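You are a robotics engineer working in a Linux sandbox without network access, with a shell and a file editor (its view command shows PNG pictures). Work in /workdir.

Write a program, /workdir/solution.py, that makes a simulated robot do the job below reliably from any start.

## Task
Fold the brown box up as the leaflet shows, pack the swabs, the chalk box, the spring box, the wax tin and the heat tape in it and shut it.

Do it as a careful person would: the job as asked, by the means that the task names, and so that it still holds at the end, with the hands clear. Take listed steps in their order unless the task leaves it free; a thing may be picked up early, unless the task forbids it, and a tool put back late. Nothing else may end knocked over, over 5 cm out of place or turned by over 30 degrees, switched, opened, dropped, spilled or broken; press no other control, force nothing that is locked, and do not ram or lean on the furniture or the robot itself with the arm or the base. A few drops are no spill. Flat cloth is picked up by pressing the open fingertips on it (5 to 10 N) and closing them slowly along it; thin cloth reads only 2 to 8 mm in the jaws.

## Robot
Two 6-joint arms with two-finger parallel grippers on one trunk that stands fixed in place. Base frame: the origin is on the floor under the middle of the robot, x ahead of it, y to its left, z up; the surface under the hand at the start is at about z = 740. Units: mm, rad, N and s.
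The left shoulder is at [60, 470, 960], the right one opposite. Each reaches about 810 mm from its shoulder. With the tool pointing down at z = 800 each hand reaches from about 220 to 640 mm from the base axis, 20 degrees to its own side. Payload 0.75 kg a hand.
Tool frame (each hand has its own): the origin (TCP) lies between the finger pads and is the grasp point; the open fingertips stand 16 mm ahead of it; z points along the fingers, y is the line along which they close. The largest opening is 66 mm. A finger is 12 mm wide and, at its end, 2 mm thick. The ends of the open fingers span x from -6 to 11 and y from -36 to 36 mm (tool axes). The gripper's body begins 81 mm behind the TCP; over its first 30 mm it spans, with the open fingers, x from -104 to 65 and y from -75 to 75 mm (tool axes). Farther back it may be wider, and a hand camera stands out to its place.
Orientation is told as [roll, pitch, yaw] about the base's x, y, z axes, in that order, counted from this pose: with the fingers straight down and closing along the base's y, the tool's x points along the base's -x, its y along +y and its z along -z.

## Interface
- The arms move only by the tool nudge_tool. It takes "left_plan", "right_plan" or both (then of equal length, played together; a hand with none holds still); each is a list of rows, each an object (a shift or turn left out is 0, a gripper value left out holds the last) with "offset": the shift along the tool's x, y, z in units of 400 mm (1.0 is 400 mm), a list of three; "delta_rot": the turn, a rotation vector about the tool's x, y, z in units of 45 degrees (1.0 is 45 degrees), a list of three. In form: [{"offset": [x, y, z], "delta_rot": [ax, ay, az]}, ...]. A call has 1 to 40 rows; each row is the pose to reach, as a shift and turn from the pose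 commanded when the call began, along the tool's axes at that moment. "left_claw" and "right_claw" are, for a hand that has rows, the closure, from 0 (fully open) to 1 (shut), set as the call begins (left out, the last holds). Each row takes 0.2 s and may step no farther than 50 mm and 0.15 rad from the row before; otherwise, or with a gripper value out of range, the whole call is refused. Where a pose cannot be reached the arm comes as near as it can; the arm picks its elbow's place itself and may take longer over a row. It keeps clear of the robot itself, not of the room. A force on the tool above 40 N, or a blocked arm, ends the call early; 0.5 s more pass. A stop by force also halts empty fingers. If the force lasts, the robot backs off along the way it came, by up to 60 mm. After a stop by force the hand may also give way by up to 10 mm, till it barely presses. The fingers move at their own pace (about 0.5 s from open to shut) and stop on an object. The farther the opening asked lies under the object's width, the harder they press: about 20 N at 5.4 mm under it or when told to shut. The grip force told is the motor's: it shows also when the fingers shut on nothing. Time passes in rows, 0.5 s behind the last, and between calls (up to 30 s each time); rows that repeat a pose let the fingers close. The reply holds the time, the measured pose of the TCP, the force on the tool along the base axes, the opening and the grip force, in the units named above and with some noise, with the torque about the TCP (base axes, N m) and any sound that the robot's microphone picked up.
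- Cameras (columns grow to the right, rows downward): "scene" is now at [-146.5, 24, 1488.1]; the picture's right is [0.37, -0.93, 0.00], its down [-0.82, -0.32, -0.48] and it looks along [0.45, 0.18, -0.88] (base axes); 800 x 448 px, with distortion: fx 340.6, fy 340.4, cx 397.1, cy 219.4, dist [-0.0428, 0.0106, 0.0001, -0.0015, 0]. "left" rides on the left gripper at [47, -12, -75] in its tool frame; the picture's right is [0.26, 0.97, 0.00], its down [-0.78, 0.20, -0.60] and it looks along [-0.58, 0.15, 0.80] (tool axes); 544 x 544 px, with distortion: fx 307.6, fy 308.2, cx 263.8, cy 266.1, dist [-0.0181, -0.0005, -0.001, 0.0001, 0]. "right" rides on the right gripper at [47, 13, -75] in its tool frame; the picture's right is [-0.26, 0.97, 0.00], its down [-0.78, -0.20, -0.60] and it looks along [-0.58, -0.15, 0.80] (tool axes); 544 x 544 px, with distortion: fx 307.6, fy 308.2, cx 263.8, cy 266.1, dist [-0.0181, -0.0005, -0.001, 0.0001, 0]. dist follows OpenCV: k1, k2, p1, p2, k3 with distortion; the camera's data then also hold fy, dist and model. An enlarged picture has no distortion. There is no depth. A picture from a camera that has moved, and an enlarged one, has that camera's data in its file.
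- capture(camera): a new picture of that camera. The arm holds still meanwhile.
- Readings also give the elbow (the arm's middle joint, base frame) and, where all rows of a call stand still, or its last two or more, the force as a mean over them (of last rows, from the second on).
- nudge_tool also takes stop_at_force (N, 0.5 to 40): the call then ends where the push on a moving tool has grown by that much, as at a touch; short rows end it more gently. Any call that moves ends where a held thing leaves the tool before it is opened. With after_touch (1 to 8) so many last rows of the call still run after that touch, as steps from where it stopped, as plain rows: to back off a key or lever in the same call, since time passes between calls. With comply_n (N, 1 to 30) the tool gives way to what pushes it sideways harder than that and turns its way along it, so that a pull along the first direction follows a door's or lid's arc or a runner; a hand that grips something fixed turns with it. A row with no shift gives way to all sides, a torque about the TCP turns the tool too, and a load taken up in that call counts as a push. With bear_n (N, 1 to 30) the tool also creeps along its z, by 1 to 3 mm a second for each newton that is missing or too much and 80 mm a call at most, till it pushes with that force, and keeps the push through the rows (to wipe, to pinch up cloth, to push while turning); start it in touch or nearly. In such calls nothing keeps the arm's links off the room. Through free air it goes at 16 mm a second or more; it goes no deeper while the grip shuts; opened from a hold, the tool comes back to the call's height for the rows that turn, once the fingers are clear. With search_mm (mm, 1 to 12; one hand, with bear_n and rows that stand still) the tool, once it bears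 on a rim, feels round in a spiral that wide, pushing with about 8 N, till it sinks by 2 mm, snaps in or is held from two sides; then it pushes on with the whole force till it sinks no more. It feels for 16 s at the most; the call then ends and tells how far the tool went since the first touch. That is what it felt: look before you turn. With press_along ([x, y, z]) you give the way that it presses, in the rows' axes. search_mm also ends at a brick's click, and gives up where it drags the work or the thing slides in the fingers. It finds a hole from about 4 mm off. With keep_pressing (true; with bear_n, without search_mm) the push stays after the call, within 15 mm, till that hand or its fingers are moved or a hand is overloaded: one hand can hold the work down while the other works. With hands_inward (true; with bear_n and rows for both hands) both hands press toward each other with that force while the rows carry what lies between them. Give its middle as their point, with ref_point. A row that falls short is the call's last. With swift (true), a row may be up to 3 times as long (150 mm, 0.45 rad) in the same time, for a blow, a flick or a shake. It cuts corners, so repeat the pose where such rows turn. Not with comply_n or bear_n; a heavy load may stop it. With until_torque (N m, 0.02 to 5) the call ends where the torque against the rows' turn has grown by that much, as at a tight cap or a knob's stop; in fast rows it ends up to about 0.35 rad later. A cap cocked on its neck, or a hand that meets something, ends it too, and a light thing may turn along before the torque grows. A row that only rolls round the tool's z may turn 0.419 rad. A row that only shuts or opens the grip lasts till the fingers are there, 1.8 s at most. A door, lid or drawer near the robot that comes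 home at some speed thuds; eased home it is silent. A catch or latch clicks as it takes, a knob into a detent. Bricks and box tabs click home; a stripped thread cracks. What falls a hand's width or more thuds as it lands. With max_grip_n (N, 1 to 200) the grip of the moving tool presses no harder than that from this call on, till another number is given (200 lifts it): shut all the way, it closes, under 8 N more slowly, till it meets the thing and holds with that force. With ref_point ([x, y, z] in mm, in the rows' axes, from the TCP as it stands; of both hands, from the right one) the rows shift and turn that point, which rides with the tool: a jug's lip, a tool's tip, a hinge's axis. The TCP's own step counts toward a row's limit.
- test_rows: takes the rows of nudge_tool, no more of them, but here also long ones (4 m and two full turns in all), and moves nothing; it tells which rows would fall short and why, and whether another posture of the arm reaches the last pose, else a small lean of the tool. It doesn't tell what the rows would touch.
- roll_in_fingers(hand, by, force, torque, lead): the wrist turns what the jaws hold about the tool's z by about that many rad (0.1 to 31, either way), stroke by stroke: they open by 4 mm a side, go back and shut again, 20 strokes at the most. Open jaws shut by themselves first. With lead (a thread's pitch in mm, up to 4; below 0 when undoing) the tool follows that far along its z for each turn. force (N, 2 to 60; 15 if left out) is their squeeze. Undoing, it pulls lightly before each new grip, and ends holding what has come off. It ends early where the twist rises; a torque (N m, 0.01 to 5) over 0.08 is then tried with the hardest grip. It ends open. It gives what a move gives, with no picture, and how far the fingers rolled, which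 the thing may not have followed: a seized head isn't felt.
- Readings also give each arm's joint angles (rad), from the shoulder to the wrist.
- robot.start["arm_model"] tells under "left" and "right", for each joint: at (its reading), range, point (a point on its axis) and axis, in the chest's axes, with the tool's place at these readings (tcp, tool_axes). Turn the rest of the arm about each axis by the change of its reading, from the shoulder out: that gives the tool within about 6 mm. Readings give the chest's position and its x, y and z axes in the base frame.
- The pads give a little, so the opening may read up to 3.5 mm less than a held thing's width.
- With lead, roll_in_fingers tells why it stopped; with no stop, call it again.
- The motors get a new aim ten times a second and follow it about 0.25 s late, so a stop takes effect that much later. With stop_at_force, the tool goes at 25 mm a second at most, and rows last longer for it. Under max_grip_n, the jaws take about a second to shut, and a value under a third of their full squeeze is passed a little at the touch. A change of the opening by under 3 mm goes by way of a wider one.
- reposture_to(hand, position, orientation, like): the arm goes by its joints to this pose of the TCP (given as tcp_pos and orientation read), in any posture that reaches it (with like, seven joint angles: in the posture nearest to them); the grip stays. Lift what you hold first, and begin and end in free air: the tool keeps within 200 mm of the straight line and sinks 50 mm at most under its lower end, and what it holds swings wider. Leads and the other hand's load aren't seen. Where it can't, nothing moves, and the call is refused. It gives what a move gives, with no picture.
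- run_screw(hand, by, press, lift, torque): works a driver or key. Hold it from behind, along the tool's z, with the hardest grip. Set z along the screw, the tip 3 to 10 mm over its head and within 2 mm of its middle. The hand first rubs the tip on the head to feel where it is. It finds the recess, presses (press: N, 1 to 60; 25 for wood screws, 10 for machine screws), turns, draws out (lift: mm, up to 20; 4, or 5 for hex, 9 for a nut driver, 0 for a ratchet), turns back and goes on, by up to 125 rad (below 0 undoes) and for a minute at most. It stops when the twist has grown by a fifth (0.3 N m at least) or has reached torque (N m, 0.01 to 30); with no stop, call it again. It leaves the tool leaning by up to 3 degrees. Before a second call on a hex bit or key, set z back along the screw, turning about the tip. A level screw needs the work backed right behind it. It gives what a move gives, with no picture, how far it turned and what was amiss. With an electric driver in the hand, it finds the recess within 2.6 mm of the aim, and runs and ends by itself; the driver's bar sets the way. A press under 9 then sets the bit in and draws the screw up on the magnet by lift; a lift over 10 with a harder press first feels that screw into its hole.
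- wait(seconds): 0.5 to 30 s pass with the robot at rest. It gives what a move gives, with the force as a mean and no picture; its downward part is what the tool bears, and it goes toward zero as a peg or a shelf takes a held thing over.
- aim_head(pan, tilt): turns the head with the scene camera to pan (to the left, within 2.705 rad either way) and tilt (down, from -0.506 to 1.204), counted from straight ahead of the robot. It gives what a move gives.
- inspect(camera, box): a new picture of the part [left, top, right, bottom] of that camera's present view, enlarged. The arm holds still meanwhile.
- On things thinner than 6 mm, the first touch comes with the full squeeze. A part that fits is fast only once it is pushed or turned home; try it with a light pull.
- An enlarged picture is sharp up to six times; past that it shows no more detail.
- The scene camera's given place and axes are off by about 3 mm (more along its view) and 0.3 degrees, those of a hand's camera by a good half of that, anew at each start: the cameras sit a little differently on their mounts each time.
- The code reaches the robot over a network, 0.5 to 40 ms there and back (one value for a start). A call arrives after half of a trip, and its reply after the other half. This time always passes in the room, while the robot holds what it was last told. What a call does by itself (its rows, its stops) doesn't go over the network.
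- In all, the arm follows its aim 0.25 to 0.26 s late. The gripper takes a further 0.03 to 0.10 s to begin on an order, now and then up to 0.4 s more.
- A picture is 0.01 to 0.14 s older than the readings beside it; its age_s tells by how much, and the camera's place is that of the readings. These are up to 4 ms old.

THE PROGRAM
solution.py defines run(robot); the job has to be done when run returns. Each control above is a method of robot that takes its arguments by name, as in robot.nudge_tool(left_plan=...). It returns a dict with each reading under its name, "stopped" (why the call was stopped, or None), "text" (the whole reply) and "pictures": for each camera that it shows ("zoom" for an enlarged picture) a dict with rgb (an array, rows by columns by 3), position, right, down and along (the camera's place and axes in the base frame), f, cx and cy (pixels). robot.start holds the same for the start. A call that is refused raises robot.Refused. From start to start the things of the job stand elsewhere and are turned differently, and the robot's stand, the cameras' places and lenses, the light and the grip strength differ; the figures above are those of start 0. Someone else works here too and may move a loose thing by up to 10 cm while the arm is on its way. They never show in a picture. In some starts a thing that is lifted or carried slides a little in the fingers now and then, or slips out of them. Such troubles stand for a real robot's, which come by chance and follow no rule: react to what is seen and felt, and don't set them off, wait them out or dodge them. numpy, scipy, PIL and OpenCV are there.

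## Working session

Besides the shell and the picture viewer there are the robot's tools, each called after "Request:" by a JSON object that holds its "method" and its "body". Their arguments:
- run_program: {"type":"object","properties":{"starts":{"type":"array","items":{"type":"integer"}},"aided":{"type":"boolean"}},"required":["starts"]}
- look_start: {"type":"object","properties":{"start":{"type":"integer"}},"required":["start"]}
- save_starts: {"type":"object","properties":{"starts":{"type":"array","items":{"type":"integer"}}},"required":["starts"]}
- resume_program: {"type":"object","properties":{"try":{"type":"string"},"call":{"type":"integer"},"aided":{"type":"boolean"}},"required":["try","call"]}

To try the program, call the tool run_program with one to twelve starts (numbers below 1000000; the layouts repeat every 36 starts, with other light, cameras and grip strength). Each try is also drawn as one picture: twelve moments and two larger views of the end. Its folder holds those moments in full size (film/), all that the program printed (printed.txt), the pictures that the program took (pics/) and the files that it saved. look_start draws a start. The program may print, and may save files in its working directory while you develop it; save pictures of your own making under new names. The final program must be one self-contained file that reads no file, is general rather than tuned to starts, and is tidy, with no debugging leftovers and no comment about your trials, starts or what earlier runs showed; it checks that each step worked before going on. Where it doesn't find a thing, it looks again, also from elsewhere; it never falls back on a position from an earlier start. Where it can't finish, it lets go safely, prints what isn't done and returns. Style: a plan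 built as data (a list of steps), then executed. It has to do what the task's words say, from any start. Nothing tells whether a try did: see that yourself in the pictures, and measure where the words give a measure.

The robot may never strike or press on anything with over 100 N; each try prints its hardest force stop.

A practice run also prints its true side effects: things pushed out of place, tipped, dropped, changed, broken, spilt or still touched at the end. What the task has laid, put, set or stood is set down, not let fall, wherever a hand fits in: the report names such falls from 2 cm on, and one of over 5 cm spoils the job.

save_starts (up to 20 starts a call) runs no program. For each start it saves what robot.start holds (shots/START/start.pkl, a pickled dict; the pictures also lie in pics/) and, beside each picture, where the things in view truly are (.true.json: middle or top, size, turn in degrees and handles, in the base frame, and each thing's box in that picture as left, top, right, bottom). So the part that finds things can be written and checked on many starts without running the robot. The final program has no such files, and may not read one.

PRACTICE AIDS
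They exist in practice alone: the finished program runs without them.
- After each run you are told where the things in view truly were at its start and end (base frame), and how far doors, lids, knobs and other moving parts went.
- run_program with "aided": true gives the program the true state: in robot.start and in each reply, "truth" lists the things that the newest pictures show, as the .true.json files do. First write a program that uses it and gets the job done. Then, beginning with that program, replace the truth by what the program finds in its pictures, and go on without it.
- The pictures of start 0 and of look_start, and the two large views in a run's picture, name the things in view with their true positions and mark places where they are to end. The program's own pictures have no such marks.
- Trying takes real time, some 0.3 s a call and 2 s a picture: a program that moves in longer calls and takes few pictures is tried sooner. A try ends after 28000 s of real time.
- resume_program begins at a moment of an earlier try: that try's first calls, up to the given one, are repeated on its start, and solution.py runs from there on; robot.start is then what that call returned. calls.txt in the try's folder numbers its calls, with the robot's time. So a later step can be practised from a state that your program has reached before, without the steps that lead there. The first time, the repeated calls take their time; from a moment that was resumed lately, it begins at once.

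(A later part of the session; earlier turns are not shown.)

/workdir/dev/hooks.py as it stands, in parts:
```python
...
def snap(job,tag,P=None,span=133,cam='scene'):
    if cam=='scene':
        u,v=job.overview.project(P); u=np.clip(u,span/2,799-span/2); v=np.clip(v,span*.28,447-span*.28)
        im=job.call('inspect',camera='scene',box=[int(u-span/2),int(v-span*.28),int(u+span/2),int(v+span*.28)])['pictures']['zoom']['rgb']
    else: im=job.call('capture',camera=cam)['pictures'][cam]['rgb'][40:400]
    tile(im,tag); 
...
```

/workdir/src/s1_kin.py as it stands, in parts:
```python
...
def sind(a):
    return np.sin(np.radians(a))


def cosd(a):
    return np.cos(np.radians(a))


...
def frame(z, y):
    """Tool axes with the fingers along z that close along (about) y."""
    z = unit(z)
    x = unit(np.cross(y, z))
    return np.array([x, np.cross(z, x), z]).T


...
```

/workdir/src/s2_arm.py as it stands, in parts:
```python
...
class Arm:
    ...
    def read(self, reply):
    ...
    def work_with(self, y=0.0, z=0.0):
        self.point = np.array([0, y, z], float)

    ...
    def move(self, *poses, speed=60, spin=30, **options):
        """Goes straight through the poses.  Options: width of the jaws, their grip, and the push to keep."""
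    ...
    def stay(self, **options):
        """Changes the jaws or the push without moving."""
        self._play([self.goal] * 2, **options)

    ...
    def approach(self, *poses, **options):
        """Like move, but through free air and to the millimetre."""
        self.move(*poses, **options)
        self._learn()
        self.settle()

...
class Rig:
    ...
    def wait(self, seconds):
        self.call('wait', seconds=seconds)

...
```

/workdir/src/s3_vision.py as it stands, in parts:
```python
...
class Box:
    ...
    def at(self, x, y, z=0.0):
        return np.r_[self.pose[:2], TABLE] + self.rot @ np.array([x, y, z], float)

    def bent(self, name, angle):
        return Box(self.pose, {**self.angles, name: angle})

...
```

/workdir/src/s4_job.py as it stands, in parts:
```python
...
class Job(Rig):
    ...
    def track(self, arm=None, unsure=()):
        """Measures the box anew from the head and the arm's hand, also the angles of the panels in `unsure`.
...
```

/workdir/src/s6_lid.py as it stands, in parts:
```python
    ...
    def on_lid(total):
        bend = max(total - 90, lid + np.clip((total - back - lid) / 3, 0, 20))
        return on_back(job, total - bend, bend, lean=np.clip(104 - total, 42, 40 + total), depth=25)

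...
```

```bash
cd /workdir && cat src/s6_lid.py dev/hooks.py dev/e1.py dev/dry.py
```

```text
# ---------------------------------------------------------------- the lid

def on_back(job, back, lid, flap=None, lean=42, depth=13):
    """The right hand's pose with the fingertips on the outside of the flap or else the lid, `depth` from its edge."""
    chain = [(48.2, back), (175, back + lid)] + ([] if flap is None else [(39.5, back + lid + flap)])
    total = chain[-1][1]
    chain += [(-depth, max(total, 114 - lean)), (CARD / 2, total - 90)]
    y, z = sum(length * np.array([cosd(angle), sind(angle)]) for length, angle in chain)
    return job.box.at(0, -96.6 - y, CARD / 2 + z), downward(job.box.pose[2], lean, job.box.pose[2] + 90)


def hold_front(job):
    """The left jaws take the finished front wall and press it on the table."""
    arm = job.left

    def pose(z):
        return job.box.at(0, 93.2, z), downward(job.box.pose[2])

    arm.work_with()
    hover(job, arm, lambda: pose(85), width=40)
    arm.press(*pose(CARD), 14)
    arm.stay(width=0)


def prise(job, name, spot, length):
    Crease(job, name, spot, length).prise()


def raise_back(job):
    """Prises up the edge of the flap, and with the fingertips under it takes the lid and the back wall up."""
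    arm = job.right
    flap, ahead = job.box.angles['flap'], job.box.rot[:, 1]
    arm.work_with(2)
    place, rot = on_back(job, 0, 0, flap)
    arm.move((place - 30 * ahead + 50 * Z, rot), width=0)
    arm.approach((place - 25 * ahead, rot))
    arm.move((place, rot), speed=30, push=2 * ahead)
    snap(job, 'back', job.box.at(0, -300, 20), 200)
    arm.move(*[on_back(job, back, min(back, 10), flap) for back in range(5, 91, 5)], speed=110, push=0 * Z)
    snap(job, 'back', job.box.at(0, -80, 120), 300)
    job.wait(2)
    arm.move(*[on_back(job, back, 0, flap) for back in range(90, 24, -5)], speed=140)
    job.box.angles.update({'back wall': 35, 'lid': 8})
    job.track(arm, ('back wall', 'lid', 'flap'))


def fold_in(job, name, spot, pointing, over):
    """Takes a panel of the raised lid at a spot, the fingers pointing along it, and turns it in to the angle `over`."""
    arm, rest = job.right, 0.65 * over - 12

    def pose(angle, back=0):
        rot, shift = job.box.bent(name, angle).frames()[name]
        along = rot @ (cosd(pointing), sind(pointing), 0)
        return rot @ np.r_[spot, CARD / 2] + shift - back * along, frame(along, cosd(pointing) * rot[:, 2])

    arm.work_with()
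    start = max(job.box.angles[name], 20)
    arm.travel(*pose(start, 70), width=OPEN)
    job.track(arm, ('back wall', 'lid', 'flap'))
    arm.approach(pose(start, 50), pose(start), width=40)
    arm.stay(width=0)
    check(arm.width > 1, f'the {name} is not between the jaws')
    arm.move(*[pose(angle) for angle in np.linspace(start, over, 12)], spin=42)
    job.wait(6)
    check(arm.width > 1, f'the {name} has slipped from the jaws')
    arm.move(*[pose(angle) for angle in np.linspace(over - 10, rest, 5)], spin=42)
    job.box.angles[name] = rest
    arm.stay(width=30)
    arm.move(pose(rest, 110), speed=90)
    job.track(arm, ('back wall', 'lid', 'flap', name))


def from_front(job, y, z):
    """The left hand's pose with both fingertips side by side along the front wall, pointing in over it."""
    yaw = job.box.pose[2]
    return job.box.at(0, y, z), downward(yaw + 90, 42, yaw - 90)


def swing_lid(job):
    """The left hand holds the front wall down; the right swings the lid over till the wings are inside."""
    arm, other = job.right, job.left
    back, lid = job.box.angles['back wall'], job.box.angles['lid']

    def on_lid(total):
        bend = max(total - 90, lid + np.clip((total - back - lid) / 3, 0, 20))
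        return on_back(job, total - bend, bend, lean=np.clip(104 - total, 42, 40 + total), depth=25)

    arm.shift(-120 * job.box.rot[:, 1], speed=120)
    other.stay(push=0 * Z)
    other.shift(80 * Z, width=40, speed=100)
    hover(job, other, lambda: from_front(job, 110, 100))
    other.press(*from_front(job, 86, 54), 24)
    other.stay(push=-13 * Z)
    arm.work_with(2)
    place, rot = on_lid(back + lid - 8)
    arm.travel(place - 90 * job.box.rot[:, 1] + 30 * Z, rot, width=0)
    arm.approach((place, rot))
    arm.move(*[on_lid(total) for total in np.linspace(back + lid, 147, 20)], speed=110)
    other.move(from_front(job, 92, 62), from_front(job, 140, 100), push=0 * Z)
    arm.move(on_lid(155), on_lid(163), speed=40)
    job.wait(6)
    snap(job, 'lid', job.box.at(0, 20, 60), 200)
    arm.move(*[on_lid(total) for total in (150, 135, 120, 105)], (job.box.at(0, -150, 130), downward(job.box.pose[2], 30, 90)), speed=110)
    job.box.angles.update({'back wall': 88, 'lid': 60, 'near wing': 87, 'far wing': 87})
    snap(job, 'lid', job.box.at(0, 20, 60), 200)
    job.track(other, ('lid', 'back wall', 'flap'))


def tuck_flap(job):
    """The right fingertips back the box up; the left ones push the flap in and draw it down behind the front wall."""
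    arm, stop = job.left, job.right
    total, flap = job.box.angles['back wall'] + job.box.angles['lid'], job.box.angles['flap']

    def on_flap(total, flap):
        chain = ((182.7, total), (22, total + flap), (CARD / 2, total + flap - 90), (5, -42))
        y, z = sum(length * np.array([-cosd(angle), sind(angle)]) for length, angle in chain[:3])
        return from_front(job, y - 96.6 + 3.7, z + 49.7 - 3.3)

    yaw = job.box.pose[2] + 90
    stop.work_with()
    stop.travel(job.box.at(0, -135, 60), downward(yaw, 35, yaw), width=OPEN)
    stop.approach((job.box.at(0, -112, 30), stop.aim[1]), (job.box.at(0, -101, 30), stop.aim[1]), speed=40)
    job.track(arm, ('lid', 'back wall', 'flap'))
    total, flap = job.box.angles['back wall'] + job.box.angles['lid'], job.box.angles['flap']
    place, rot = on_flap(total, flap)
    arm.approach((place + 25 * job.box.rot[:, 1] + 15 * Z, rot))
    arm.move((place, rot), on_flap(total, 108), speed=25, push=-5 * job.box.rot[:, 1])
    snap(job, 'lid', job.box.at(0, 20, 60), 200)
    arm.move(*[on_flap(angle, 108) for angle in np.linspace(total, 171, 5)], speed=35)
    snap(job, 'lid', job.box.at(0, 20, 60), 200)
    arm.move(from_front(job, 105, 62), from_front(job, 105, 110), push=0 * Z)
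    snap(job, 'lid', cam='left')
    arm.move(from_front(job, 55, 105), from_front(job, 58, 75))
    arm.press(*from_front(job, 60, 57), 14)
    job.wait(5)
    snap(job, 'lid', job.box.at(0, 20, 60), 200)
    stop.shift(-30 * job.box.rot[:, 1])
    arm.move(from_front(job, 65, 75), from_front(job, 150, 110), push=0 * Z)
    job.wait(5)
    snap(job, 'lid', job.box.at(0, 20, 60), 200)
    snap(job, 'lid', cam='left')
    job.box.angles.update({'back wall': 90, 'lid': 90, 'flap': 90, 'near wing': 88, 'far wing': 88})
    job.track(arm, ('lid', 'back wall'))
# ---- DEV
import sys,pickle,os,re; sys.path.insert(0,'/workdir/dev')
from vis0 import true_box
np.set_printoptions(precision=1,suppress=True,linewidth=200)
SHORT={'right side':'nS','left side':'fS','front wall':'FW','back wall':'BW','wall top':'WT','inner wall':'IW','right front ear':'nF','left front ear':'fF','right back ear':'nB','left back ear':'fB','lid':'lid','lid flap':'flap','right lid wing':'nW','left lid wing':'fW'}
class D: n=0; t=0; truth=[]; ang={}; snaps=[]; log=[]; views=[]; box=None; verbose=False; things={}; shown={}; steps=0
def tstr(full=False):
    if D.box is None: return ''
    return 'B%.0f,%.0f,%.0f,%.0f t%d '%(*D.box['centre'],wrap(D.box['yaw']+180),D.box['tilt'])+' '.join('%s=%.0f'%(k,v) for k,v in D.ang.items() if (abs(v)>1.5 if full else abs(v-D.shown.get(k,0))>1.5) and not D.shown.update({k:v}))
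def st(tag,a): print(D.n,'%.0f'%D.t,tag,a.name[0],'e',a.pose[0]-a.aim[0],'z%.1f'%(a.pose[0][2]-740),'w',a.width,'F',np.round(a.force).astype(int),tstr())
class Spy:
    def __init__(s,robot): s.r=robot; s.start=robot.start; s.Refused=robot.Refused; s.note(robot.start)
    def note(s,r):
        D.t=r.get('time_s',D.t)
        if r.get('truth'):
            D.truth=r['truth']; D.ang={}
            for t in r['truth']:
                D.things[t['name']]=t
                if t['name']=='brown box': D.box=t
            for k,v in SHORT.items():
                for t in r['truth']:
                    if t['name'][10:]==k: D.ang[v]=t['now']
    def __getattr__(s,name):
        def f(**k):
            r=getattr(s.r,name)(**k); D.n+=1; s.note(r); D.last=r
            ex=[l for l in r.get('text','').split('\n') if re.search('sound|heard|short|click',l)]
            if r.get('stopped') or ex: print('!!',D.n,str(r.get('stopped'))[:90],str(ex)[:200])
            return r
        return f
Arm.strain=0
_play0=Arm._play
def _play1(a,*p,**k):
    try: _play0(a,*p,**k)
    finally:
        D.log.append((D.n,a.name,a.q,a.goal,a.order,a.heading,a.force,a.width,a.run,a.push,a.strain,a.lost))
        if D.verbose:
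            f=sys._getframe(1)
            while f.f_code.co_name in('move','stay','swing','travel','approach','settle','press','shift'): g=f; f=f.f_back
            st(f'{f.f_code.co_name}+{f.f_lineno-f.f_code.co_firstlineno}',a)
Arm._play=_play1
_look0=Rig.look
def _look1(*p,**k): v=_look0(*p,**k); D.views.append(v); return v
Rig.look=_look1
def tile(im,tag):
    s=min(533/im.shape[1],299/im.shape[0]); im=cv2.resize(im,None,fx=s,fy=s,interpolation=cv2.INTER_AREA)[:299,:533]; o=np.zeros((299,533,3),np.uint8); o[:im.shape[0],:im.shape[1]]=im
    cv2.putText(o,tag,(4,14),0,.5,(255,0,0),1,cv2.LINE_AA); D.snaps.append(o)
    k=(len(D.snaps)-1)//9; S=D.snaps[k*9:]; S=S+[o*0]*(-len(S)%3)
    cv2.imwrite(f'snaps{k}.jpg',np.vstack([np.hstack(S[i:i+3]) for i in range(0,len(S),3)])[...,::-1])
def snap(job,tag,P=None,span=133,cam='scene'):
    if cam=='scene':
        u,v=job.overview.project(P); u=np.clip(u,span/2,799-span/2); v=np.clip(v,span*.28,447-span*.28)
        im=job.call('inspect',camera='scene',box=[int(u-span/2),int(v-span*.28),int(u+span/2),int(v+span*.28)])['pictures']['zoom']['rgb']
    else: im=job.call('capture',camera=cam)['pictures'][cam]['rgb'][40:400]
    tile(im,tag); 
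def draw(v,box):
    im=np.clip(v.rgb,0,255).astype(np.uint8)
    for P,c in((v.edges,(255,0,0)),(v.silhouette(box)[1],(0,0,255))):
        for p in P: cv2.circle(im,tuple(np.round(p).astype(int).tolist()),1,c,-1)
    return im
class _P(pickle.Pickler):
    def persistent_id(s,o):
        if isinstance(o,Spy): return 'spy'
        if isinstance(o,type) and globals().get(o.__name__) is o and o.__module__==Arm.__module__: return o.__name__
def save(job,name):
    _P(open(name+'.pkl','wb')).dump((job,D.n,D.log,D.steps)); print('CHECKPOINT',name,D.n,'%.0f'%D.t,tstr(True))
def load(robot,path):
    spy=Spy(robot) if robot else None
    class U(pickle.Unpickler):
        def persistent_load(s,k): return spy if k=='spy' else globals()[k]
    job,D.n,D.log,D.steps=U(open('/workdir/runs/'+path+'.pkl','rb')).load(); return job
_track0=Job.track
def _track1(job,*p,**k):
    n=len(D.views)
    try: return _track0(job,*p,**k)
    finally:
        V=D.views[n:]
        print(D.n,'%.0f'%D.t,'track',job.box.pose,' '.join('%s=%.0f(%.0f)'%(''.join(w[0] for w in k.split()),job.box.angles[k],v) for k,v in job.doubt.items() if len(p)>1 and k in p[1]),*[v.votes(job.box) for v in V],'|',tstr())
        if D.verbose>1:
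            for v in V: tile(draw(v,job.box),str(D.n))
Job.track=_track1
def steps(job,plan,upto=99):
    job.robot.note(job.robot.start)
    for k,(f,*args) in list(enumerate(plan))[D.steps:upto]:
        try: f(job,*args)
        except Failed as e: print('FAILED',k,f.__name__,e); snap(job,'failed',job.box.at(0,0),220); save(job,'fail'); return
        D.steps=k+1; save(job,f'c{k+1}')
PLAN=[(find_blank,),(calibrate,),(slide_blank,),(fold_panel,'far side',(106.5,-40),48.2,SIDES_POSE,8),(fold_panel,'near side',(-106.5,-40),48.2,SIDES_POSE,8),(fold_ears,'near'),(fold_ears,'far'),
 (lambda j:j.park(j.left),),(fold_panel,'wall top',(-15,148),48.7,PACKING_POSE,3,14),(slide_to_packing,),(raise_front,),(roll_front,),(seat_tabs,),
 (hold_front,),(prise,'flap',(0,-327.5),39.5),(fold_ear,'near back ear',157),(fold_ear,'far back ear',157),(lambda j:hover(j,j.right,lambda:(j.box.at(0,-390,90),downward(j.box.pose[2],20,90))),),(raise_back,),(fold_in,'far wing',(132,-293),102,155),(fold_in,'near wing',(-132,-293),75,155),(fold_in,'flap',(50,-345),50,140),(swing_lid,),(tuck_flap,)]
def run(robot):
    job=load(robot,'067_start23/c22'); D.verbose=1
    steps(job,PLAN)
"""Kinematic dry run: catches Python errors and unreachable poses. Vision is stubbed."""
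import sys,os,json,pickle,numpy as np,io,contextlib
os.makedirs('/tmp/dry',exist_ok=True); os.chdir('/tmp/dry')
G={'__name__':'sol'}; exec(compile(open('/workdir/solution.py').read(),'/workdir/solution.py','exec'),G); G['DRY']=True
st=int(sys.argv[1]); S=pickle.load(open(f'/workdir/shots/{st}/start.pkl','rb')); S['truth']=json.load(open(f'/workdir/shots/{st}/pics/000_scene.true.json'))['things']
def _b(*r): return np.stack(np.meshgrid(*[np.linspace(a,b,2+int(abs(b-a)/10)) for a,b in r]),-1).reshape(-1,3)
HULL=np.vstack([_b((-27,27),(-27,27),(-45,-75)),_b((-33,22),(-75,75),(-80,-108)),_b((-110,-35),(-25,25),(-92,-135)),_b((40,65),(-25,25),(-70,-92)),_b((-35,35),(-35,35),(-108,-230))])
from scipy.spatial import cKDTree
def call(s,name,**k):
    r=dict(S); r["pictures"]=dict(S["pictures"],zoom=S["pictures"]["scene"]); HH=[]; f=sys._getframe(1); w=[]
    while f: w.append(f'{f.f_code.co_name}+{f.f_lineno-f.f_code.co_firstlineno}'); f=f.f_back
    G['D'].t+=.8+.2*len(k.get('left_plan',k.get('right_plan',[])))+k.get('seconds',0)
    for a in s.arms:
        a.q=a.goal.copy(); a.force=-a.push
        if a.name+'_claw' in k: a.width=66*(1-k[a.name+'_claw'])
        p,R=G['forward'](a.name,a.q+a.offsets); H=p+HULL@R.T; HH.append(H)
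        if H[:,2].min()<744: print('DRY table',w[3:6],a.name,H[:,2].min(),file=sys.stderr)
        if (H[:,0]-.3*(H[:,2]-740)).max()>612: print('DRY leaflet',w[3:6],(H[:,0]-.3*(H[:,2]-740)).max(),file=sys.stderr)
        if ((H[:,0]<192)&(H[:,2]<845)).any(): print('DRY plate',w[3:6],a.name,file=sys.stderr)
    d=cKDTree(HH[0]).query(HH[1])[0].min()
    if d<25: print('DRY hands',w[3:6],d,file=sys.stderr)
    return r
G['Rig'].call=call; G['Arm'].regain_aim=lambda a:None
G['fit_outline']=lambda v,m,s,r:(np.zeros(len(s)),np.zeros(len(s)))
G['Job']._fitted=lambda s,*a:s.box; G['View'].votes=lambda *a:np.array([300,0]); G['fingertip_error']=lambda *a:0; G['check']=lambda *a:None
b=[t for t in S['truth'] if t['name']=='brown box'][0]
G['search_box']=lambda *a:(1,np.r_[b['centre'][:2],(b['yaw']+360)%360-180])
class Rb: start=S; Refused=RuntimeError
with contextlib.redirect_stdout(sys.stdout if len(sys.argv)>2 else io.StringIO()): G['run'](Rb)
print('dry ok',int(G['D'].t),'s',len(G['D'].views),'views')
```

```bash
cd /workdir && cat mk.sh && cat src/s1_kin.py src/s2_arm.py
```

```text
cd /workdir; cat src/s*.py dev/hooks.py dev/e1.py > solution.py
"""Folds the mailer box, packs the five things into it and shuts it (units: mm, degrees, N, s)."""
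import re

import cv2
import numpy as np
from scipy.ndimage import map_coordinates
from scipy.spatial import cKDTree
from scipy.spatial.transform import Rotation

TABLE = 740.0
X, Y, Z = np.eye(3)


class Failed(Exception):
    """A step did not have the effect that it should have."""


class Unreachable(Failed):
    """No posture of the arm gives the pose."""


# ---------------------------------------------------------------- geometry

def sind(a):
    return np.sin(np.radians(a))


def cosd(a):
    return np.cos(np.radians(a))


def norm(v):
    return float(np.linalg.norm(v))


def unit(v):
    return np.asarray(v, float) / norm(v)


def wrap(angle, period=360):
    return (angle + period / 2) % period - period / 2


def exp_rot(vector):
    return cv2.Rodrigues(np.asarray(vector, float))[0]


def log_rot(matrix):
    return Rotation.from_matrix(matrix).as_rotvec()


def turn(axis, degrees):
    return exp_rot(np.radians(degrees) * np.asarray(axis, float))


def frame(z, y):
    """Tool axes with the fingers along z that close along (about) y."""
    z = unit(z)
    x = unit(np.cross(y, z))
    return np.array([x, np.cross(z, x), z]).T


# ---------------------------------------------------------------- kinematics (joints in rad)

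SIDE = {'left': -1, 'right': 1}
SHOULDER = {'left': np.array([60., 470, 960]), 'right': np.array([60., -470, 960])}
UPPER_ARM, FOREARM, HAND = np.array([60., 0, 300]), 300.0, 199.7
JOINT_LOW = np.array([-0.9, -1.815, 0.3, -3.054, -1.8326, -3.054])
JOINT_HIGH = np.array([1.6, 1.2217, 3.0, 3.054, 2.199, 3.054])
LINK_MASSES = [(1, (20.7, 0, 226.5), 0.79), (2, (0, 0, 105.7), 0.32), (3, (0, 0, -48.7), 0.41),
               (4, (0, 0, 46.7), 0.115), (5, (-20, 0, 110), 0.6)]
FINGERS_DOWN = np.diag([-1., 1, -1])


def links(hand, q):
    """For each joint a point on its axis, the axis, and the axes of the link behind it."""
    point, rot, out = SHOULDER[hand], np.eye(3), []
    roll = SIDE[hand] * Z
    for angle, axis, link in zip(q, (roll, Y, Y, roll, Y, roll), (0 * Z, 0 * Z, UPPER_ARM, FOREARM * Z, 0 * Z, 0 * Z)):
        point = point + rot @ link
        rot = rot @ exp_rot(axis * angle)
        out.append((point, rot @ axis, rot))
    return [np.array(part) for part in zip(*out)]


def forward(hand, q):
    points, _, rots = links(hand, q)
    return points[5] + rots[5][:, 2] * HAND, rots[5]


def jacobian(hand, q, lever=0 * Z):
    """Jacobian of the point that lies at `lever` (tool axes) from the TCP."""
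    points, axes, rots = links(hand, q)
    return np.vstack([np.cross(axes, points[5] + rots[5] @ (HAND * Z + lever) - points).T, axes.T])


def inverse(hand, tcp, rot):
    """The elbow-up posture with little forearm roll that reaches the pose, or None."""
    wrist = tcp - rot[:, 2] * HAND - SHOULDER[hand]
    far, upper, side = norm(wrist), norm(UPPER_ARM), SIDE[hand]
    if not 50 < far < upper + FOREARM - 0.5:
        return None
    waist, kink = np.arctan2(wrist[1], wrist[0]), np.arctan2(UPPER_ARM[0], UPPER_ARM[2])
    lean = np.arctan2(norm(wrist[:2]), wrist[2]) - np.arccos((upper**2 + far**2 - FOREARM**2) / (2 * upper * far))
    bend = np.pi - np.arccos((upper**2 + FOREARM**2 - far**2) / (2 * upper * FOREARM))
    m = (exp_rot(Z * waist) @ exp_rot(Y * (lean + bend))).T @ rot
    flip = 1 if m[0, 2] > -0.3 * abs(m[1, 2]) else -1
    q = np.array([side * waist, lean - kink, bend + kink, side * np.arctan2(flip * m[1, 2], flip * m[0, 2]),
                  flip * np.arccos(np.clip(m[2, 2], -1, 1)), side * np.arctan2(flip * m[2, 1], -flip * m[2, 0])])
    return q if np.all(q >= JOINT_LOW) and np.all(q <= JOINT_HIGH) else None


def gravity_torque(hand, q):
    points, axes, rots = links(hand, q)
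    torque = np.zeros(6)
    for k, centre, mass in LINK_MASSES:
        arm = points[k] + rots[k] @ centre - points[:k + 1]
        torque[:k + 1] += (np.cross(arm, -9.81e-3 * mass * Z) * axes[:k + 1]).sum(1)
    return torque


# ---------------------------------------------------------------- moving

FINGERTIPS = np.array([3.8, 0, 15.3])                    # middle of the fingers' ends, tool axes
OPEN = 66.0
GIVE = np.radians([0.9, 0.22, 0.25, 0.5, 0.6, 1.1])      # how far a joint yields to 1 N m from outside
SAG = np.radians([0, 0.175, 0.14, 0.6, 0.7, 0.5])        # ... and to 1 N m of the arm's weight
LAG = np.radians([0.1, 0.25, 0.22, 0.2, 0.26, 0.25])     # how far friction leaves it behind
LAG_BY_LOAD = np.radians([0, 0.09, 0.1, 0, 0, 0])
ROW_TIME = 0.2


def eased(postures, times):
    """Resamples a joint path to rows that speed up and slow down gently."""
    count = int(np.ceil(times[-1] / ROW_TIME + 2.6))
    k = np.arange(count)
    speed = np.minimum(1, np.minimum((k + 1) / 2, ((count - k) / 4.2) ** 1.5))
    when = np.cumsum(speed) / speed.sum() * times[-1]
    return list(np.array([np.interp(when, times, joint) for joint in np.transpose(postures)]).T)


class Arm:
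    """One soft arm.  Poses are those of the working point, which lies at `point` from the fingertips."""

    def __init__(self, rig, name, reply):
        self.rig, self.name = rig, name
        self.offsets, self.tips = np.zeros(6), FINGERTIPS
        self.camera = CAMERA_PLACE[name], CAMERA_AXES[name]
        self.point, self.push = np.zeros(3), np.zeros(3)
        self.heading, self.run, self.bias, self.trim = np.zeros(6), np.zeros(6), np.zeros((2, 6)), np.zeros(6)
        self.read(reply)
        self.lose_aim()
        self.give_up_aim()

    def read(self, reply):
        q = np.array(reply[self.name + '_joint angles'])[[0, 1, 3, 4, 5, 6]]
        told = Rotation.from_euler('xyz', reply[self.name + '_orientation']).as_matrix() @ FINGERS_DOWN
        # The angles are rounded more coarsely than the pose, so the pose refines them.
        tcp, rot = forward(self.name, q)
        weights = np.r_[8, 8, 8, 1500, 1500, 1500]
        gap = np.r_[reply[self.name + '_tcp_pos'] - tcp, log_rot(told @ rot.T)] * weights
        slope = jacobian(self.name, q) * weights[:, None]
        self.q = q + np.linalg.solve(slope.T @ slope + 1500**2 * np.eye(6), slope.T @ gap)
        self.force, self.width = np.array(reply[self.name + '_force']), reply[self.name + '_width']
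        load = jacobian(self.name, q).T @ np.r_[self.force / 1000, reply[self.name + '_torque']]
        self.strain = -GIVE * load - SAG * gravity_torque(self.name, q)

    def lose_aim(self):
        """After a stop the robot aims at the pose of that moment; the motors' strain tells about where that was."""
        self.sent, self.lost = forward(self.name, self.q + self.strain), True

    def give_up_aim(self):
        self.goal, self.order = self.q, self.q + self.strain
        self.heading, self.push, self.trim = np.zeros(6), np.zeros(3), np.zeros(6)

    def regain_aim(self):
        """Makes the robot's aim known again; only in free air."""
        tcp, rot = self.sent = forward(self.name, self.order)
        angles = Rotation.from_matrix(rot @ FINGERS_DOWN).as_euler('xyz')
        self.rig.call('reposture_to', hand=self.name, position=tcp.tolist(), orientation=angles.tolist(),
                      like=np.insert(self.order, 2, 0).tolist())
        self.lost = False

    def work_with(self, y=0.0, z=0.0):
        self.point = np.array([0, y, z], float)

    def pose_at(self, q):
        tcp, rot = forward(self.name, q + self.offsets)
        return tcp + rot @ (self.tips + self.point), rot

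    @property
    def pose(self):
        return self.pose_at(self.q)

    @property
    def aim(self):
        return self.pose_at(self.goal)

    def camera_at(self, q):
        tcp, rot = forward(self.name, q + self.offsets)
        return tcp + rot @ self.camera[0], rot @ self.camera[1]

    def posture(self, place, rot):
        q = inverse(self.name, place - rot @ (self.tips + self.point), rot)
        if q is None or np.any(q - self.offsets < JOINT_LOW) or np.any(q - self.offsets > JOINT_HIGH):
            return None
        return q - self.offsets

    def _posture_near(self, place, rot, last):
        """The next posture along a path; damped, so that the forearm does not spin at a straight wrist."""
        weights, q = np.r_[1, 1, 1, 60, 60, 60], last
        for _ in range(3):
            now, axes = self.pose_at(q)
            slope = jacobian(self.name, q + self.offsets, self.tips + self.point) * weights[:, None]
            damping = np.diag([0.3, 0.3, 0.3, 0.1 + 150 * np.exp(-(q[4] / 0.3) ** 2), 0.1, 0.1])
            gap = np.r_[place - now, log_rot(rot @ axes.T)] * weights
            q = q + np.linalg.solve(slope.T @ slope + damping, slope.T @ gap - damping @ (q - last))
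        if norm(gap[:3]) > 1 or np.any(q < JOINT_LOW) or np.any(q > JOINT_HIGH):
            raise Unreachable(f'the {self.name} hand cannot reach {np.round(place)}')
        return q

    def _order_for(self, q, push):
        """The angles to ask for, so that the arm comes to rest at q and pushes with `push`."""
        step, self.goal = q - self.goal, q
        self.run = np.where(step * self.run < 0, step, self.run + step)
        self.heading = np.clip(self.heading + step / np.radians(0.06), -1, 1)
        if max(norm(push), norm(self.push)) > 14:
            self.heading = np.zeros(6)
        weight, share = gravity_torque(self.name, q), (1 + self.heading) / 2
        load = jacobian(self.name, q, self.tips + self.point)[:3].T @ push / 1000
        return (q - SAG * weight + self.heading * (LAG + LAG_BY_LOAD * np.abs(weight)) + GIVE * load
                + share * self.bias[1] + (1 - share) * self.bias[0] + self.trim)

    def _play(self, path, width=None, push=None, grip=None):
        push, poses = self.push if push is None else np.asarray(push, float), []
        for row, q in enumerate(path, 1):
            before = self.order
            self.order = self._order_for(q, self.push + (push - self.push) * min(1, row / min(3, len(path))))
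            (a, rot_a), (b, rot_b) = forward(self.name, before), forward(self.name, self.order)
            parts = int(1 + max(norm(b - a) / 47, norm(log_rot(rot_a.T @ rot_b)) / 0.143))
            poses += [forward(self.name, before + (self.order - before) * k / parts) for k in range(1, parts + 1)]
        options = {} if grip is None else {'max_grip_n': grip}
        if width is not None:
            options[self.name + '_claw'] = float(np.clip(1 - width / OPEN, 0, 1))
        self._send(poses, **options)
        self.push = push

    def _send(self, poses, **options):
        """Plays poses of the TCP as rows.  Goes on where the jaws lose a thing: the caller checks their width."""
        while poses:
            (start, axes), rows = self.sent, []
            for tcp, rot in poses[:40]:
                if norm(log_rot(axes.T @ rot)) > 2.9:
                    break
                self.sent = tcp, rot
                rows.append({'offset': (axes.T @ (tcp - start) / 400).tolist(),
                             'delta_rot': (log_rot(axes.T @ rot) / (np.pi / 4)).tolist()})
            stop = self.rig.call('nudge_tool', **{self.name + '_plan': rows}, **options)['stopped']
            poses, options = poses[len(rows) if not stop else self._restore(stop, len(poses)):], {}

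    def _restore(self, stop, count):
        """Gives the other arm back the aim that a stop took from it; returns how many rows are done."""
        for arm in self.rig.arms:
            if arm is not self:
                arm._send([forward(arm.name, arm.order)] * 2)
        row = re.search(r'row (\d+)', stop)
        return max(0, min(int(row[1]) if row else count, count) - 2)

    def _learn(self):
        """Learns from a move through free air how far each joint lags in each direction."""
        error = self.goal - self.q + self.trim
        for joint in np.flatnonzero((np.abs(self.run) > 0.03) & (np.abs(error) < 0.015) & (not self.lost)):
            self.bias[int(self.run[joint] > 0), joint] += 0.3 * error[joint]

    def move(self, *poses, speed=60, spin=30, **options):
        """Goes straight through the poses.  Options: width of the jaws, their grip, and the push to keep."""
        postures, times = [self.goal], [0]
        start, axes = self.aim
        for place, rot in poses:
            shift, twist = place - start, log_rot(axes.T @ rot)
            parts = int(1 + max(norm(shift) / 8, np.degrees(norm(twist)) / 2.5))
            for k in range(1, parts + 1):
                postures.append(self._posture_near(start + shift * k / parts, axes @ exp_rot(twist * k / parts),
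                                                   postures[-1]))
                times.append(times[-1] + max(norm(shift) / parts / speed, np.degrees(norm(twist)) / parts / spin,
                                             np.abs(postures[-1] - postures[-2]).max() / 0.8, 1e-4))
            start, axes = place, rot
        self._play(eased(postures, times), **options)

    def stay(self, **options):
        """Changes the jaws or the push without moving."""
        self._play([self.goal] * 2, **options)

    def swing(self, q, **options):
        """Goes to a posture by the joints, through free air."""
        if self.lost:
            self.regain_aim()
        way = [forward(self.name, self.goal + (q - self.goal) * t) for t in np.linspace(0, 1, 11)]
        time = 10 * max(max(norm(b[0] - a[0]) / 220, norm(log_rot(a[1].T @ b[1])) / 0.68) for a, b in zip(way, way[1:]))
        self.trim = np.zeros(6)
        self._play(eased([self.goal, q], [0, max(time, np.abs(q - self.goal).max() / 0.8, 1e-3)]), push=0 * Z, **options)
        self._learn()

    def travel(self, place, rot, **options):
        q = self.posture(place, rot)
        if q is None:
            raise Unreachable(f'the {self.name} hand cannot reach {np.round(place)}')
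        self.swing(q, **options)

    def approach(self, *poses, **options):
        """Like move, but through free air and to the millimetre."""
        self.move(*poses, **options)
        self._learn()
        self.settle()

    def settle(self):
        """Makes up for what the arm has stayed short or gone too far."""
        for _ in range(2):
            if norm(self.pose[0] - self.aim[0]) < 1.5:
                break
            error = np.clip(self.goal - self.q, -0.015, 0.015)
            back = (error * self.heading <= 0) & (np.abs(error) > 0.002)
            self.heading = np.where(back, np.sign(error), self.heading)
            self.trim = np.where(back, -0.6 * error, self.trim + 0.7 * error)
            self.stay()

    def press(self, place, rot, force):
        """Sets the working point down at the place and pushes down on it."""
        self.approach((place + 4 * Z, rot), speed=45)
        self.move((place - Z, rot), speed=15, push=-force * Z)
        self.goal = self._posture_near(self.pose[0], rot, self.goal)
        if self.force[2] < force - 3:
            self.stay(push=self.push - Z * min(8, force - self.force[2]))

    def shift(self, by, **options):
        place, rot = self.aim
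        self.move((place + by, rot), **options)


class Rig:
    """The robot: two arms and the cameras."""

    def __init__(self, robot):
        self.robot, self.sounds = robot, ''
        self.left, self.right = self.arms = [Arm(self, name, robot.start) for name in ('left', 'right')]
        self.head_error = np.zeros(6)

    def call(self, control, **arguments):
        try:
            reply = getattr(self.robot, control)(**arguments)
        except self.robot.Refused as refusal:
            raise Failed(f'{control} was refused: {refusal}') from None
        if 'left_tcp_pos' in reply:
            for arm in self.arms:
                arm.read(reply)
            stop = reply['stopped'] or ('out of reach' if 'out of reach' in reply['text'] else None)
            for arm in self.arms if stop else ():
                arm.lose_aim()
            if stop and 'left the tool' not in stop:
                for arm in self.arms:
                    arm.give_up_aim()
                raise Failed(f'a move ended early: {stop}')
        return reply

    def wait(self, seconds):
        self.call('wait', seconds=seconds)

    def look(self, arm=None, part=None):
        """A View from the arm's camera or else the head's; `part` of the picture is enlarged."""
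        camera = arm.name if arm else 'scene'
        if part is None:
            picture = self.call('capture', camera=camera)['pictures'][camera]
        else:
            picture = self.call('inspect', camera=camera, box=[int(v) for v in part])['pictures']['zoom']
        view = View(picture, camera, arm.q if arm else None)
        self.place_camera(view)
        return view

    def place_camera(self, view):
        if view.camera == 'scene':
            view.place = view.given[0] + self.head_error[:3]
            view.axes = exp_rot(np.radians(self.head_error[3:])) @ view.given[1]
        else:
            view.place, view.axes = getattr(self, view.camera).camera_at(view.joints)
```

```bash
cd /workdir && ls runs | tail -8; ls runs/069_start23 runs/068_start23; cat runs/069_start23/printed.txt | cut -c1-260; cat runs/068_start23/printed.txt | cut -c1-260
```

```text
062_start23
063_start23
064_start23
065_start23
066_start23
067_start23
068_start23
069_start23
runs/068_start23:
calls.txt
fail.pkl
film
film.png
pics
printed.txt
snaps0.jpg
solution.py

runs/069_start23:
c23.pkl
calls.txt
fail.pkl
film
film.png
pics
printed.txt
snaps0.jpg
solution.py
438 710 swing_lid+9 r e [-0.7  0.6 -2.1] z201.3 w 29.6 F [9 1 0] B398,-88,741,5 t0 nS=89 fS=89 FW=90 BW=26 WT=80 IW=100 nB=89 fB=86 flap=78
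439 712 swing_lid+10 l e [ 1.1 -2.1  1.1] z3.8 w 8.2 F [-2  3  2] B398,-88,742,5 t0 
440 714 swing_lid+11 l e [-0.4 -2.8  2.7] z85.4 w 40.2 F [ 5 -8 -6] B398,-89,741,5 t0 
441 718 hover+3 l e [-1.1  0.   1.3] z101.3 w 65.9 F [10 -8 -6] B398,-89,741,5 t0 nW=83
443 718 track [393.4 -92.5   4.9]  [362  22] [102   4] | B398,-89,741,5 t0 nF=90
444 720 swing_lid+13 l e [-0.5  0.6  0. ] z58.0 w 65.9 F [-6  7  5] B398,-89,741,5 t0 
445 722 swing_lid+13 l e [-0.6  0.4  1.4] z54.4 w 65.9 F [ 6 -5 22] B398,-88,741,5 t0 
446 723 swing_lid+14 l e [-0.2  0.1  0.1] z54.5 w 65.9 F [ 5 -5  9] B398,-88,742,5 t0 
447 728 swing_lid+17 r e [-0.3 -1.1  2.2] z80.2 w 0.0 F [-7  6  3] B398,-88,742,5 t0 
448 731 swing_lid+18 r e [ 0.4  0.1 -0.6] z47.4 w 0.0 F [ 3 -2  4] B398,-88,742,5 t0 fW=82
449 736 swing_lid+19 r e [ 1.8 -0.1  1.6] z134.3 w 0.0 F [-7 -8  3] B398,-87,742,5 t0 lid=55 nW=87 fW=86
450 738 swing_lid+20 l e [-1.  -0.8  0.3] z100.3 w 65.9 F [ 7 -8 -7] B395,-78,741,5 t0 lid=54
451 740 swing_lid+21 r e [1.4 1.2 1.1] z96.1 w 0.0 F [-7 -6  5] B395,-78,741,5 t0 lid=71
454 750 swing_lid+24 r e [-0.1 -0.4 -1.3] z128.7 w 0.0 F [2 0 4] B392,-60,741,6 t0 BW=49 lid=40 nW=83 fW=83
457 750 track [387.8 -63.3   5.5] bw=50(1) l=40(1) f=79(25) [385  11] [103   2] | B392,-60,741,6 t0 
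CHECKPOINT c23 457 750 B392,-60,741,6 t0 FW=90 BW=49 WT=80 IW=99 nF=90 lid=40 flap=78 nW=83 fW=83
458 754 tuck_flap+12 r e [6.6 0.5 3.9] z63.9 w 65.5 F [ 0 -1  6] B373,-57,741,4 t0 BW=39 lid=56
459 757 tuck_flap+13 r e [ 4.3 -1.7  3.1] z33.1 w 65.5 F [-6 -6  8] B364,-21,752,5 t6 BW=7 lid=96
460 758 tuck_flap+13 r e [ 3.9 -1.1  2.6] z32.6 w 65.5 F [ 2 -3 11] B364,-20,752,5 t6 
461 758 tuck_flap+13 r e [ 3.6 -0.8  2.3] z32.3 w 65.5 F [ 2 -3 13] B364,-20,752,5 t6 
465 758 track [359.7 -23.1   4.6] bw=-1(1) l=98(1) f=79(2) [271  35] [37 62] [332  30] [276  48] | B364,-20,752,5 t6 
FAILED 23 tuck_flap the box does not look as it should
CHECKPOINT fail 466 758 B364,-20,752,5 t6 FW=90 BW=6 WT=80 IW=99 nF=90 nB=89 fB=86 lid=96 fW=82
438 709 shut_lid+13 l e [ 3.1 -0.2  0.3] z3.0 w 40.2 F [-9 14  3] B401,-99,741,5 t0 nS=89 fS=89 FW=90 WT=79 IW=100 lid=-2 flap=78 nW=83 fW=82
439 711 lift_off+1 l e [ 0.6 -1.3  1.8] z86.8 w 40.2 F [ 4 -4 -7] B401,-99,741,5 t0 
440 715 hover+3 l e [-0.4  0.6  0.1] z100.1 w 65.9 F [10 -8 -5] B401,-99,741,5 t0 
442 715 track [ 395.9 -102.6    5. ]  [329  23] [111   2] | B401,-99,741,5 t0 nF=90
443 718 shut_lid+16 l e [-1.3  1.5 -0.6] z57.4 w 65.9 F [-6  6  4] B401,-99,741,5 t0 
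444 718 shut_lid+16 l e [ 0.4 -0.4  0.1] z58.1 w 65.9 F [-6  8  5] B401,-99,741,5 t0 
445 720 shut_lid+16 l e [ 0.4 -0.6  1.4] z54.4 w 65.9 F [ 3 -3 21] B401,-99,742,5 t0 
446 721 shut_lid+16 l e [-0.  -0.1 -0.3] z54.1 w 65.9 F [ 6 -5 23] B401,-99,742,5 t0 WT=82 IW=97
447 722 shut_lid+17 l e [-0.2  0.2 -0.4] z54.0 w 65.9 F [ 1  0 11] B401,-99,742,5 t0 
448 727 shut_lid+20 r e [-0.3 -1.7  0.7] z68.6 w 0.0 F [-6  3  3] B394,-97,741,1 t0 lid=-4 flap=74
449 729 shut_lid+21 r e [-0.7 -0.2  0. ] z48.0 w 0.0 F [ 3 -2  2] B394,-97,741,1 t0 
450 733 shut_lid+22 r e [ 4.5 -3.3  0.9] z192.0 w 0.0 F [-9 -6  0] B394,-97,742,1 t0 lid=16
451 736 shut_lid+24 r e [ 5.3 -2.5  1.2] z166.7 w 0.0 F [-8 -7  2] B394,-97,742,1 t0 lid=37
453 738 shut_lid+24 r e [ 4.9 -2.   2. ] z128.0 w 0.0 F [-7 -7  4] B394,-97,742,1 t0 lid=58 nW=87 fW=87
455 740 shut_lid+24 r e [ 7.3 -2.6  7.9] z110.3 w 0.0 F [-11 -13  11] B396,-96,741,2 t0 lid=66
457 742 shut_lid+24 r e [13.8 -2.7 22.2] z109.6 w 0.0 F [-12 -18  23] B403,-91,741,4 t0 WT=84 IW=95 flap=72
!! 459 stopped in row 4 (right hand): the force on the tool passed its limit at 40 N (the reading []
459 743 shut_lid+24 r e [0. 0. 0.] z110.0 w 0.0 F [-1 -1  1] B408,-88,741,5 t0 
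FAILED 22 shut_lid a move ended early: stopped in row 4 (right hand): the force on the tool passed its limit at 40 N (the readings are from after the stop); the commanded pose is now the measured one
CHECKPOINT fail 460 743 B408,-88,741,5 t0 fS=89 FW=89 WT=86 IW=93 nF=90 lid=66 flap=73 nW=87 fW=87
```

View /workdir/runs/069_start23/film.png

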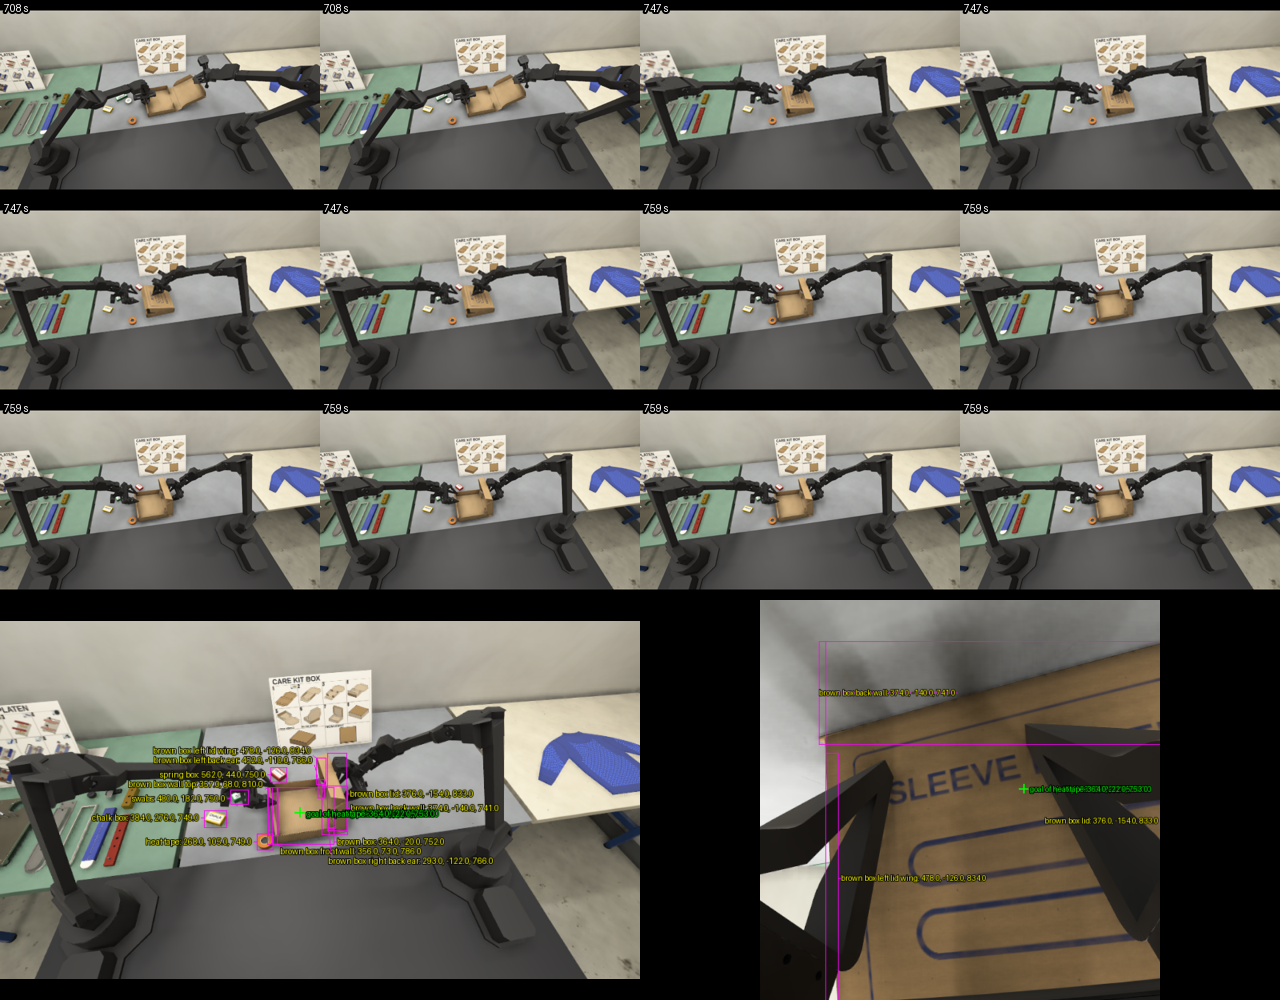

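View /workdir/runs/068_start23/snaps0.jpg

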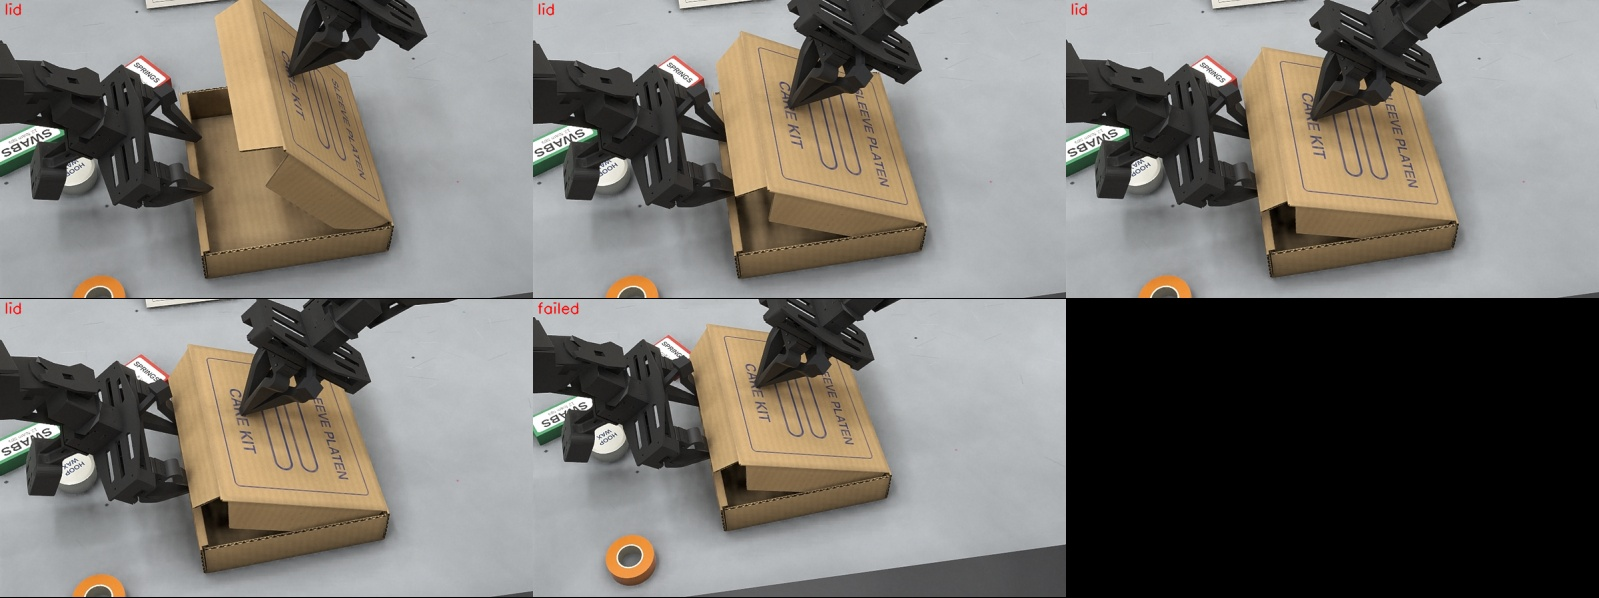

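```bash
cd /workdir && python3 - <<'E'
s=open('src/s6_lid.py').read()
i=s.index('def from_front')
s=s[:i]+'''def flatten_flap(job):
    """One finger turns the flap on toward the lid; then the jaws press the two flat together."""
    arm, width = job.right, 50

    def pose(angle, back=0):
        frames = job.box.bent('flap', angle).frames()
        (rot, shift), lid = frames['flap'], frames['lid'][0]
        along = lid @ (cosd(70), sind(70), 0)
        return rot @ (0, -355, 0) + shift - back * along, frame(along, lid[:, 2])

    arm.work_with(width / 2)
    start = job.box.angles['flap']
    arm.move(pose(start, 60), width=width, speed=120, spin=42)
    arm.approach(pose(start, 10))
    arm.move(*[pose(angle) for angle in np.linspace(start, 145, 6)], speed=30)
    snap(job, 'flat', job.box.at(0, -290, 110), 100)
    arm.stay(width=0)
    job.wait(6)
    snap(job, 'flat', job.box.at(0, -290, 110), 100)
    arm.stay(width=width)
    arm.move(pose(100), pose(90, 70))
    job.box.angles['flap'] = 100
    job.track(arm, ('back wall', 'lid', 'flap'))


'''+s[i:]
i=s.index("    arm.move(on_lid(155), on_lid(163), speed=40)"); j=s.index('def tuck_flap')
s=s[:i]+'''    arm.move(on_lid(155), on_lid(164), speed=40)
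    snap(job, 'lid', cam='left')
    arm.move(on_lid(170), speed=30)
    snap(job, 'lid', cam='left')
    arm.move(on_lid(175), on_lid(180), speed=30)
    arm.stay(push=-8 * Z)
    job.wait(4)
    snap(job, 'lid', cam='left')
    snap(job, 'lid', job.box.at(0, 20, 60), 200)
    arm.move(on_lid(170), on_lid(160), push=0 * Z)
    job.wait(4)
    snap(job, 'lid', cam='left')
    snap(job, 'lid', job.box.at(0, 20, 60), 200)


'''+s[j:]
open('src/s6_lid.py','w').write(s)
e=open('dev/e1.py').read().replace("(swing_lid,),(tuck_flap,)","(flatten_flap,),(swing_lid,)")
open('dev/e1.py','w').write(e)
E
sh mk.sh; python3 dev/dry.py 23 v 2>&1 | grep -E "FAILED|dry|DRY|Error"
```

```text
FAILED 22 flatten_flap the right hand cannot reach [ 397. -367.  927.]
dry ok 0 s 0 views
```

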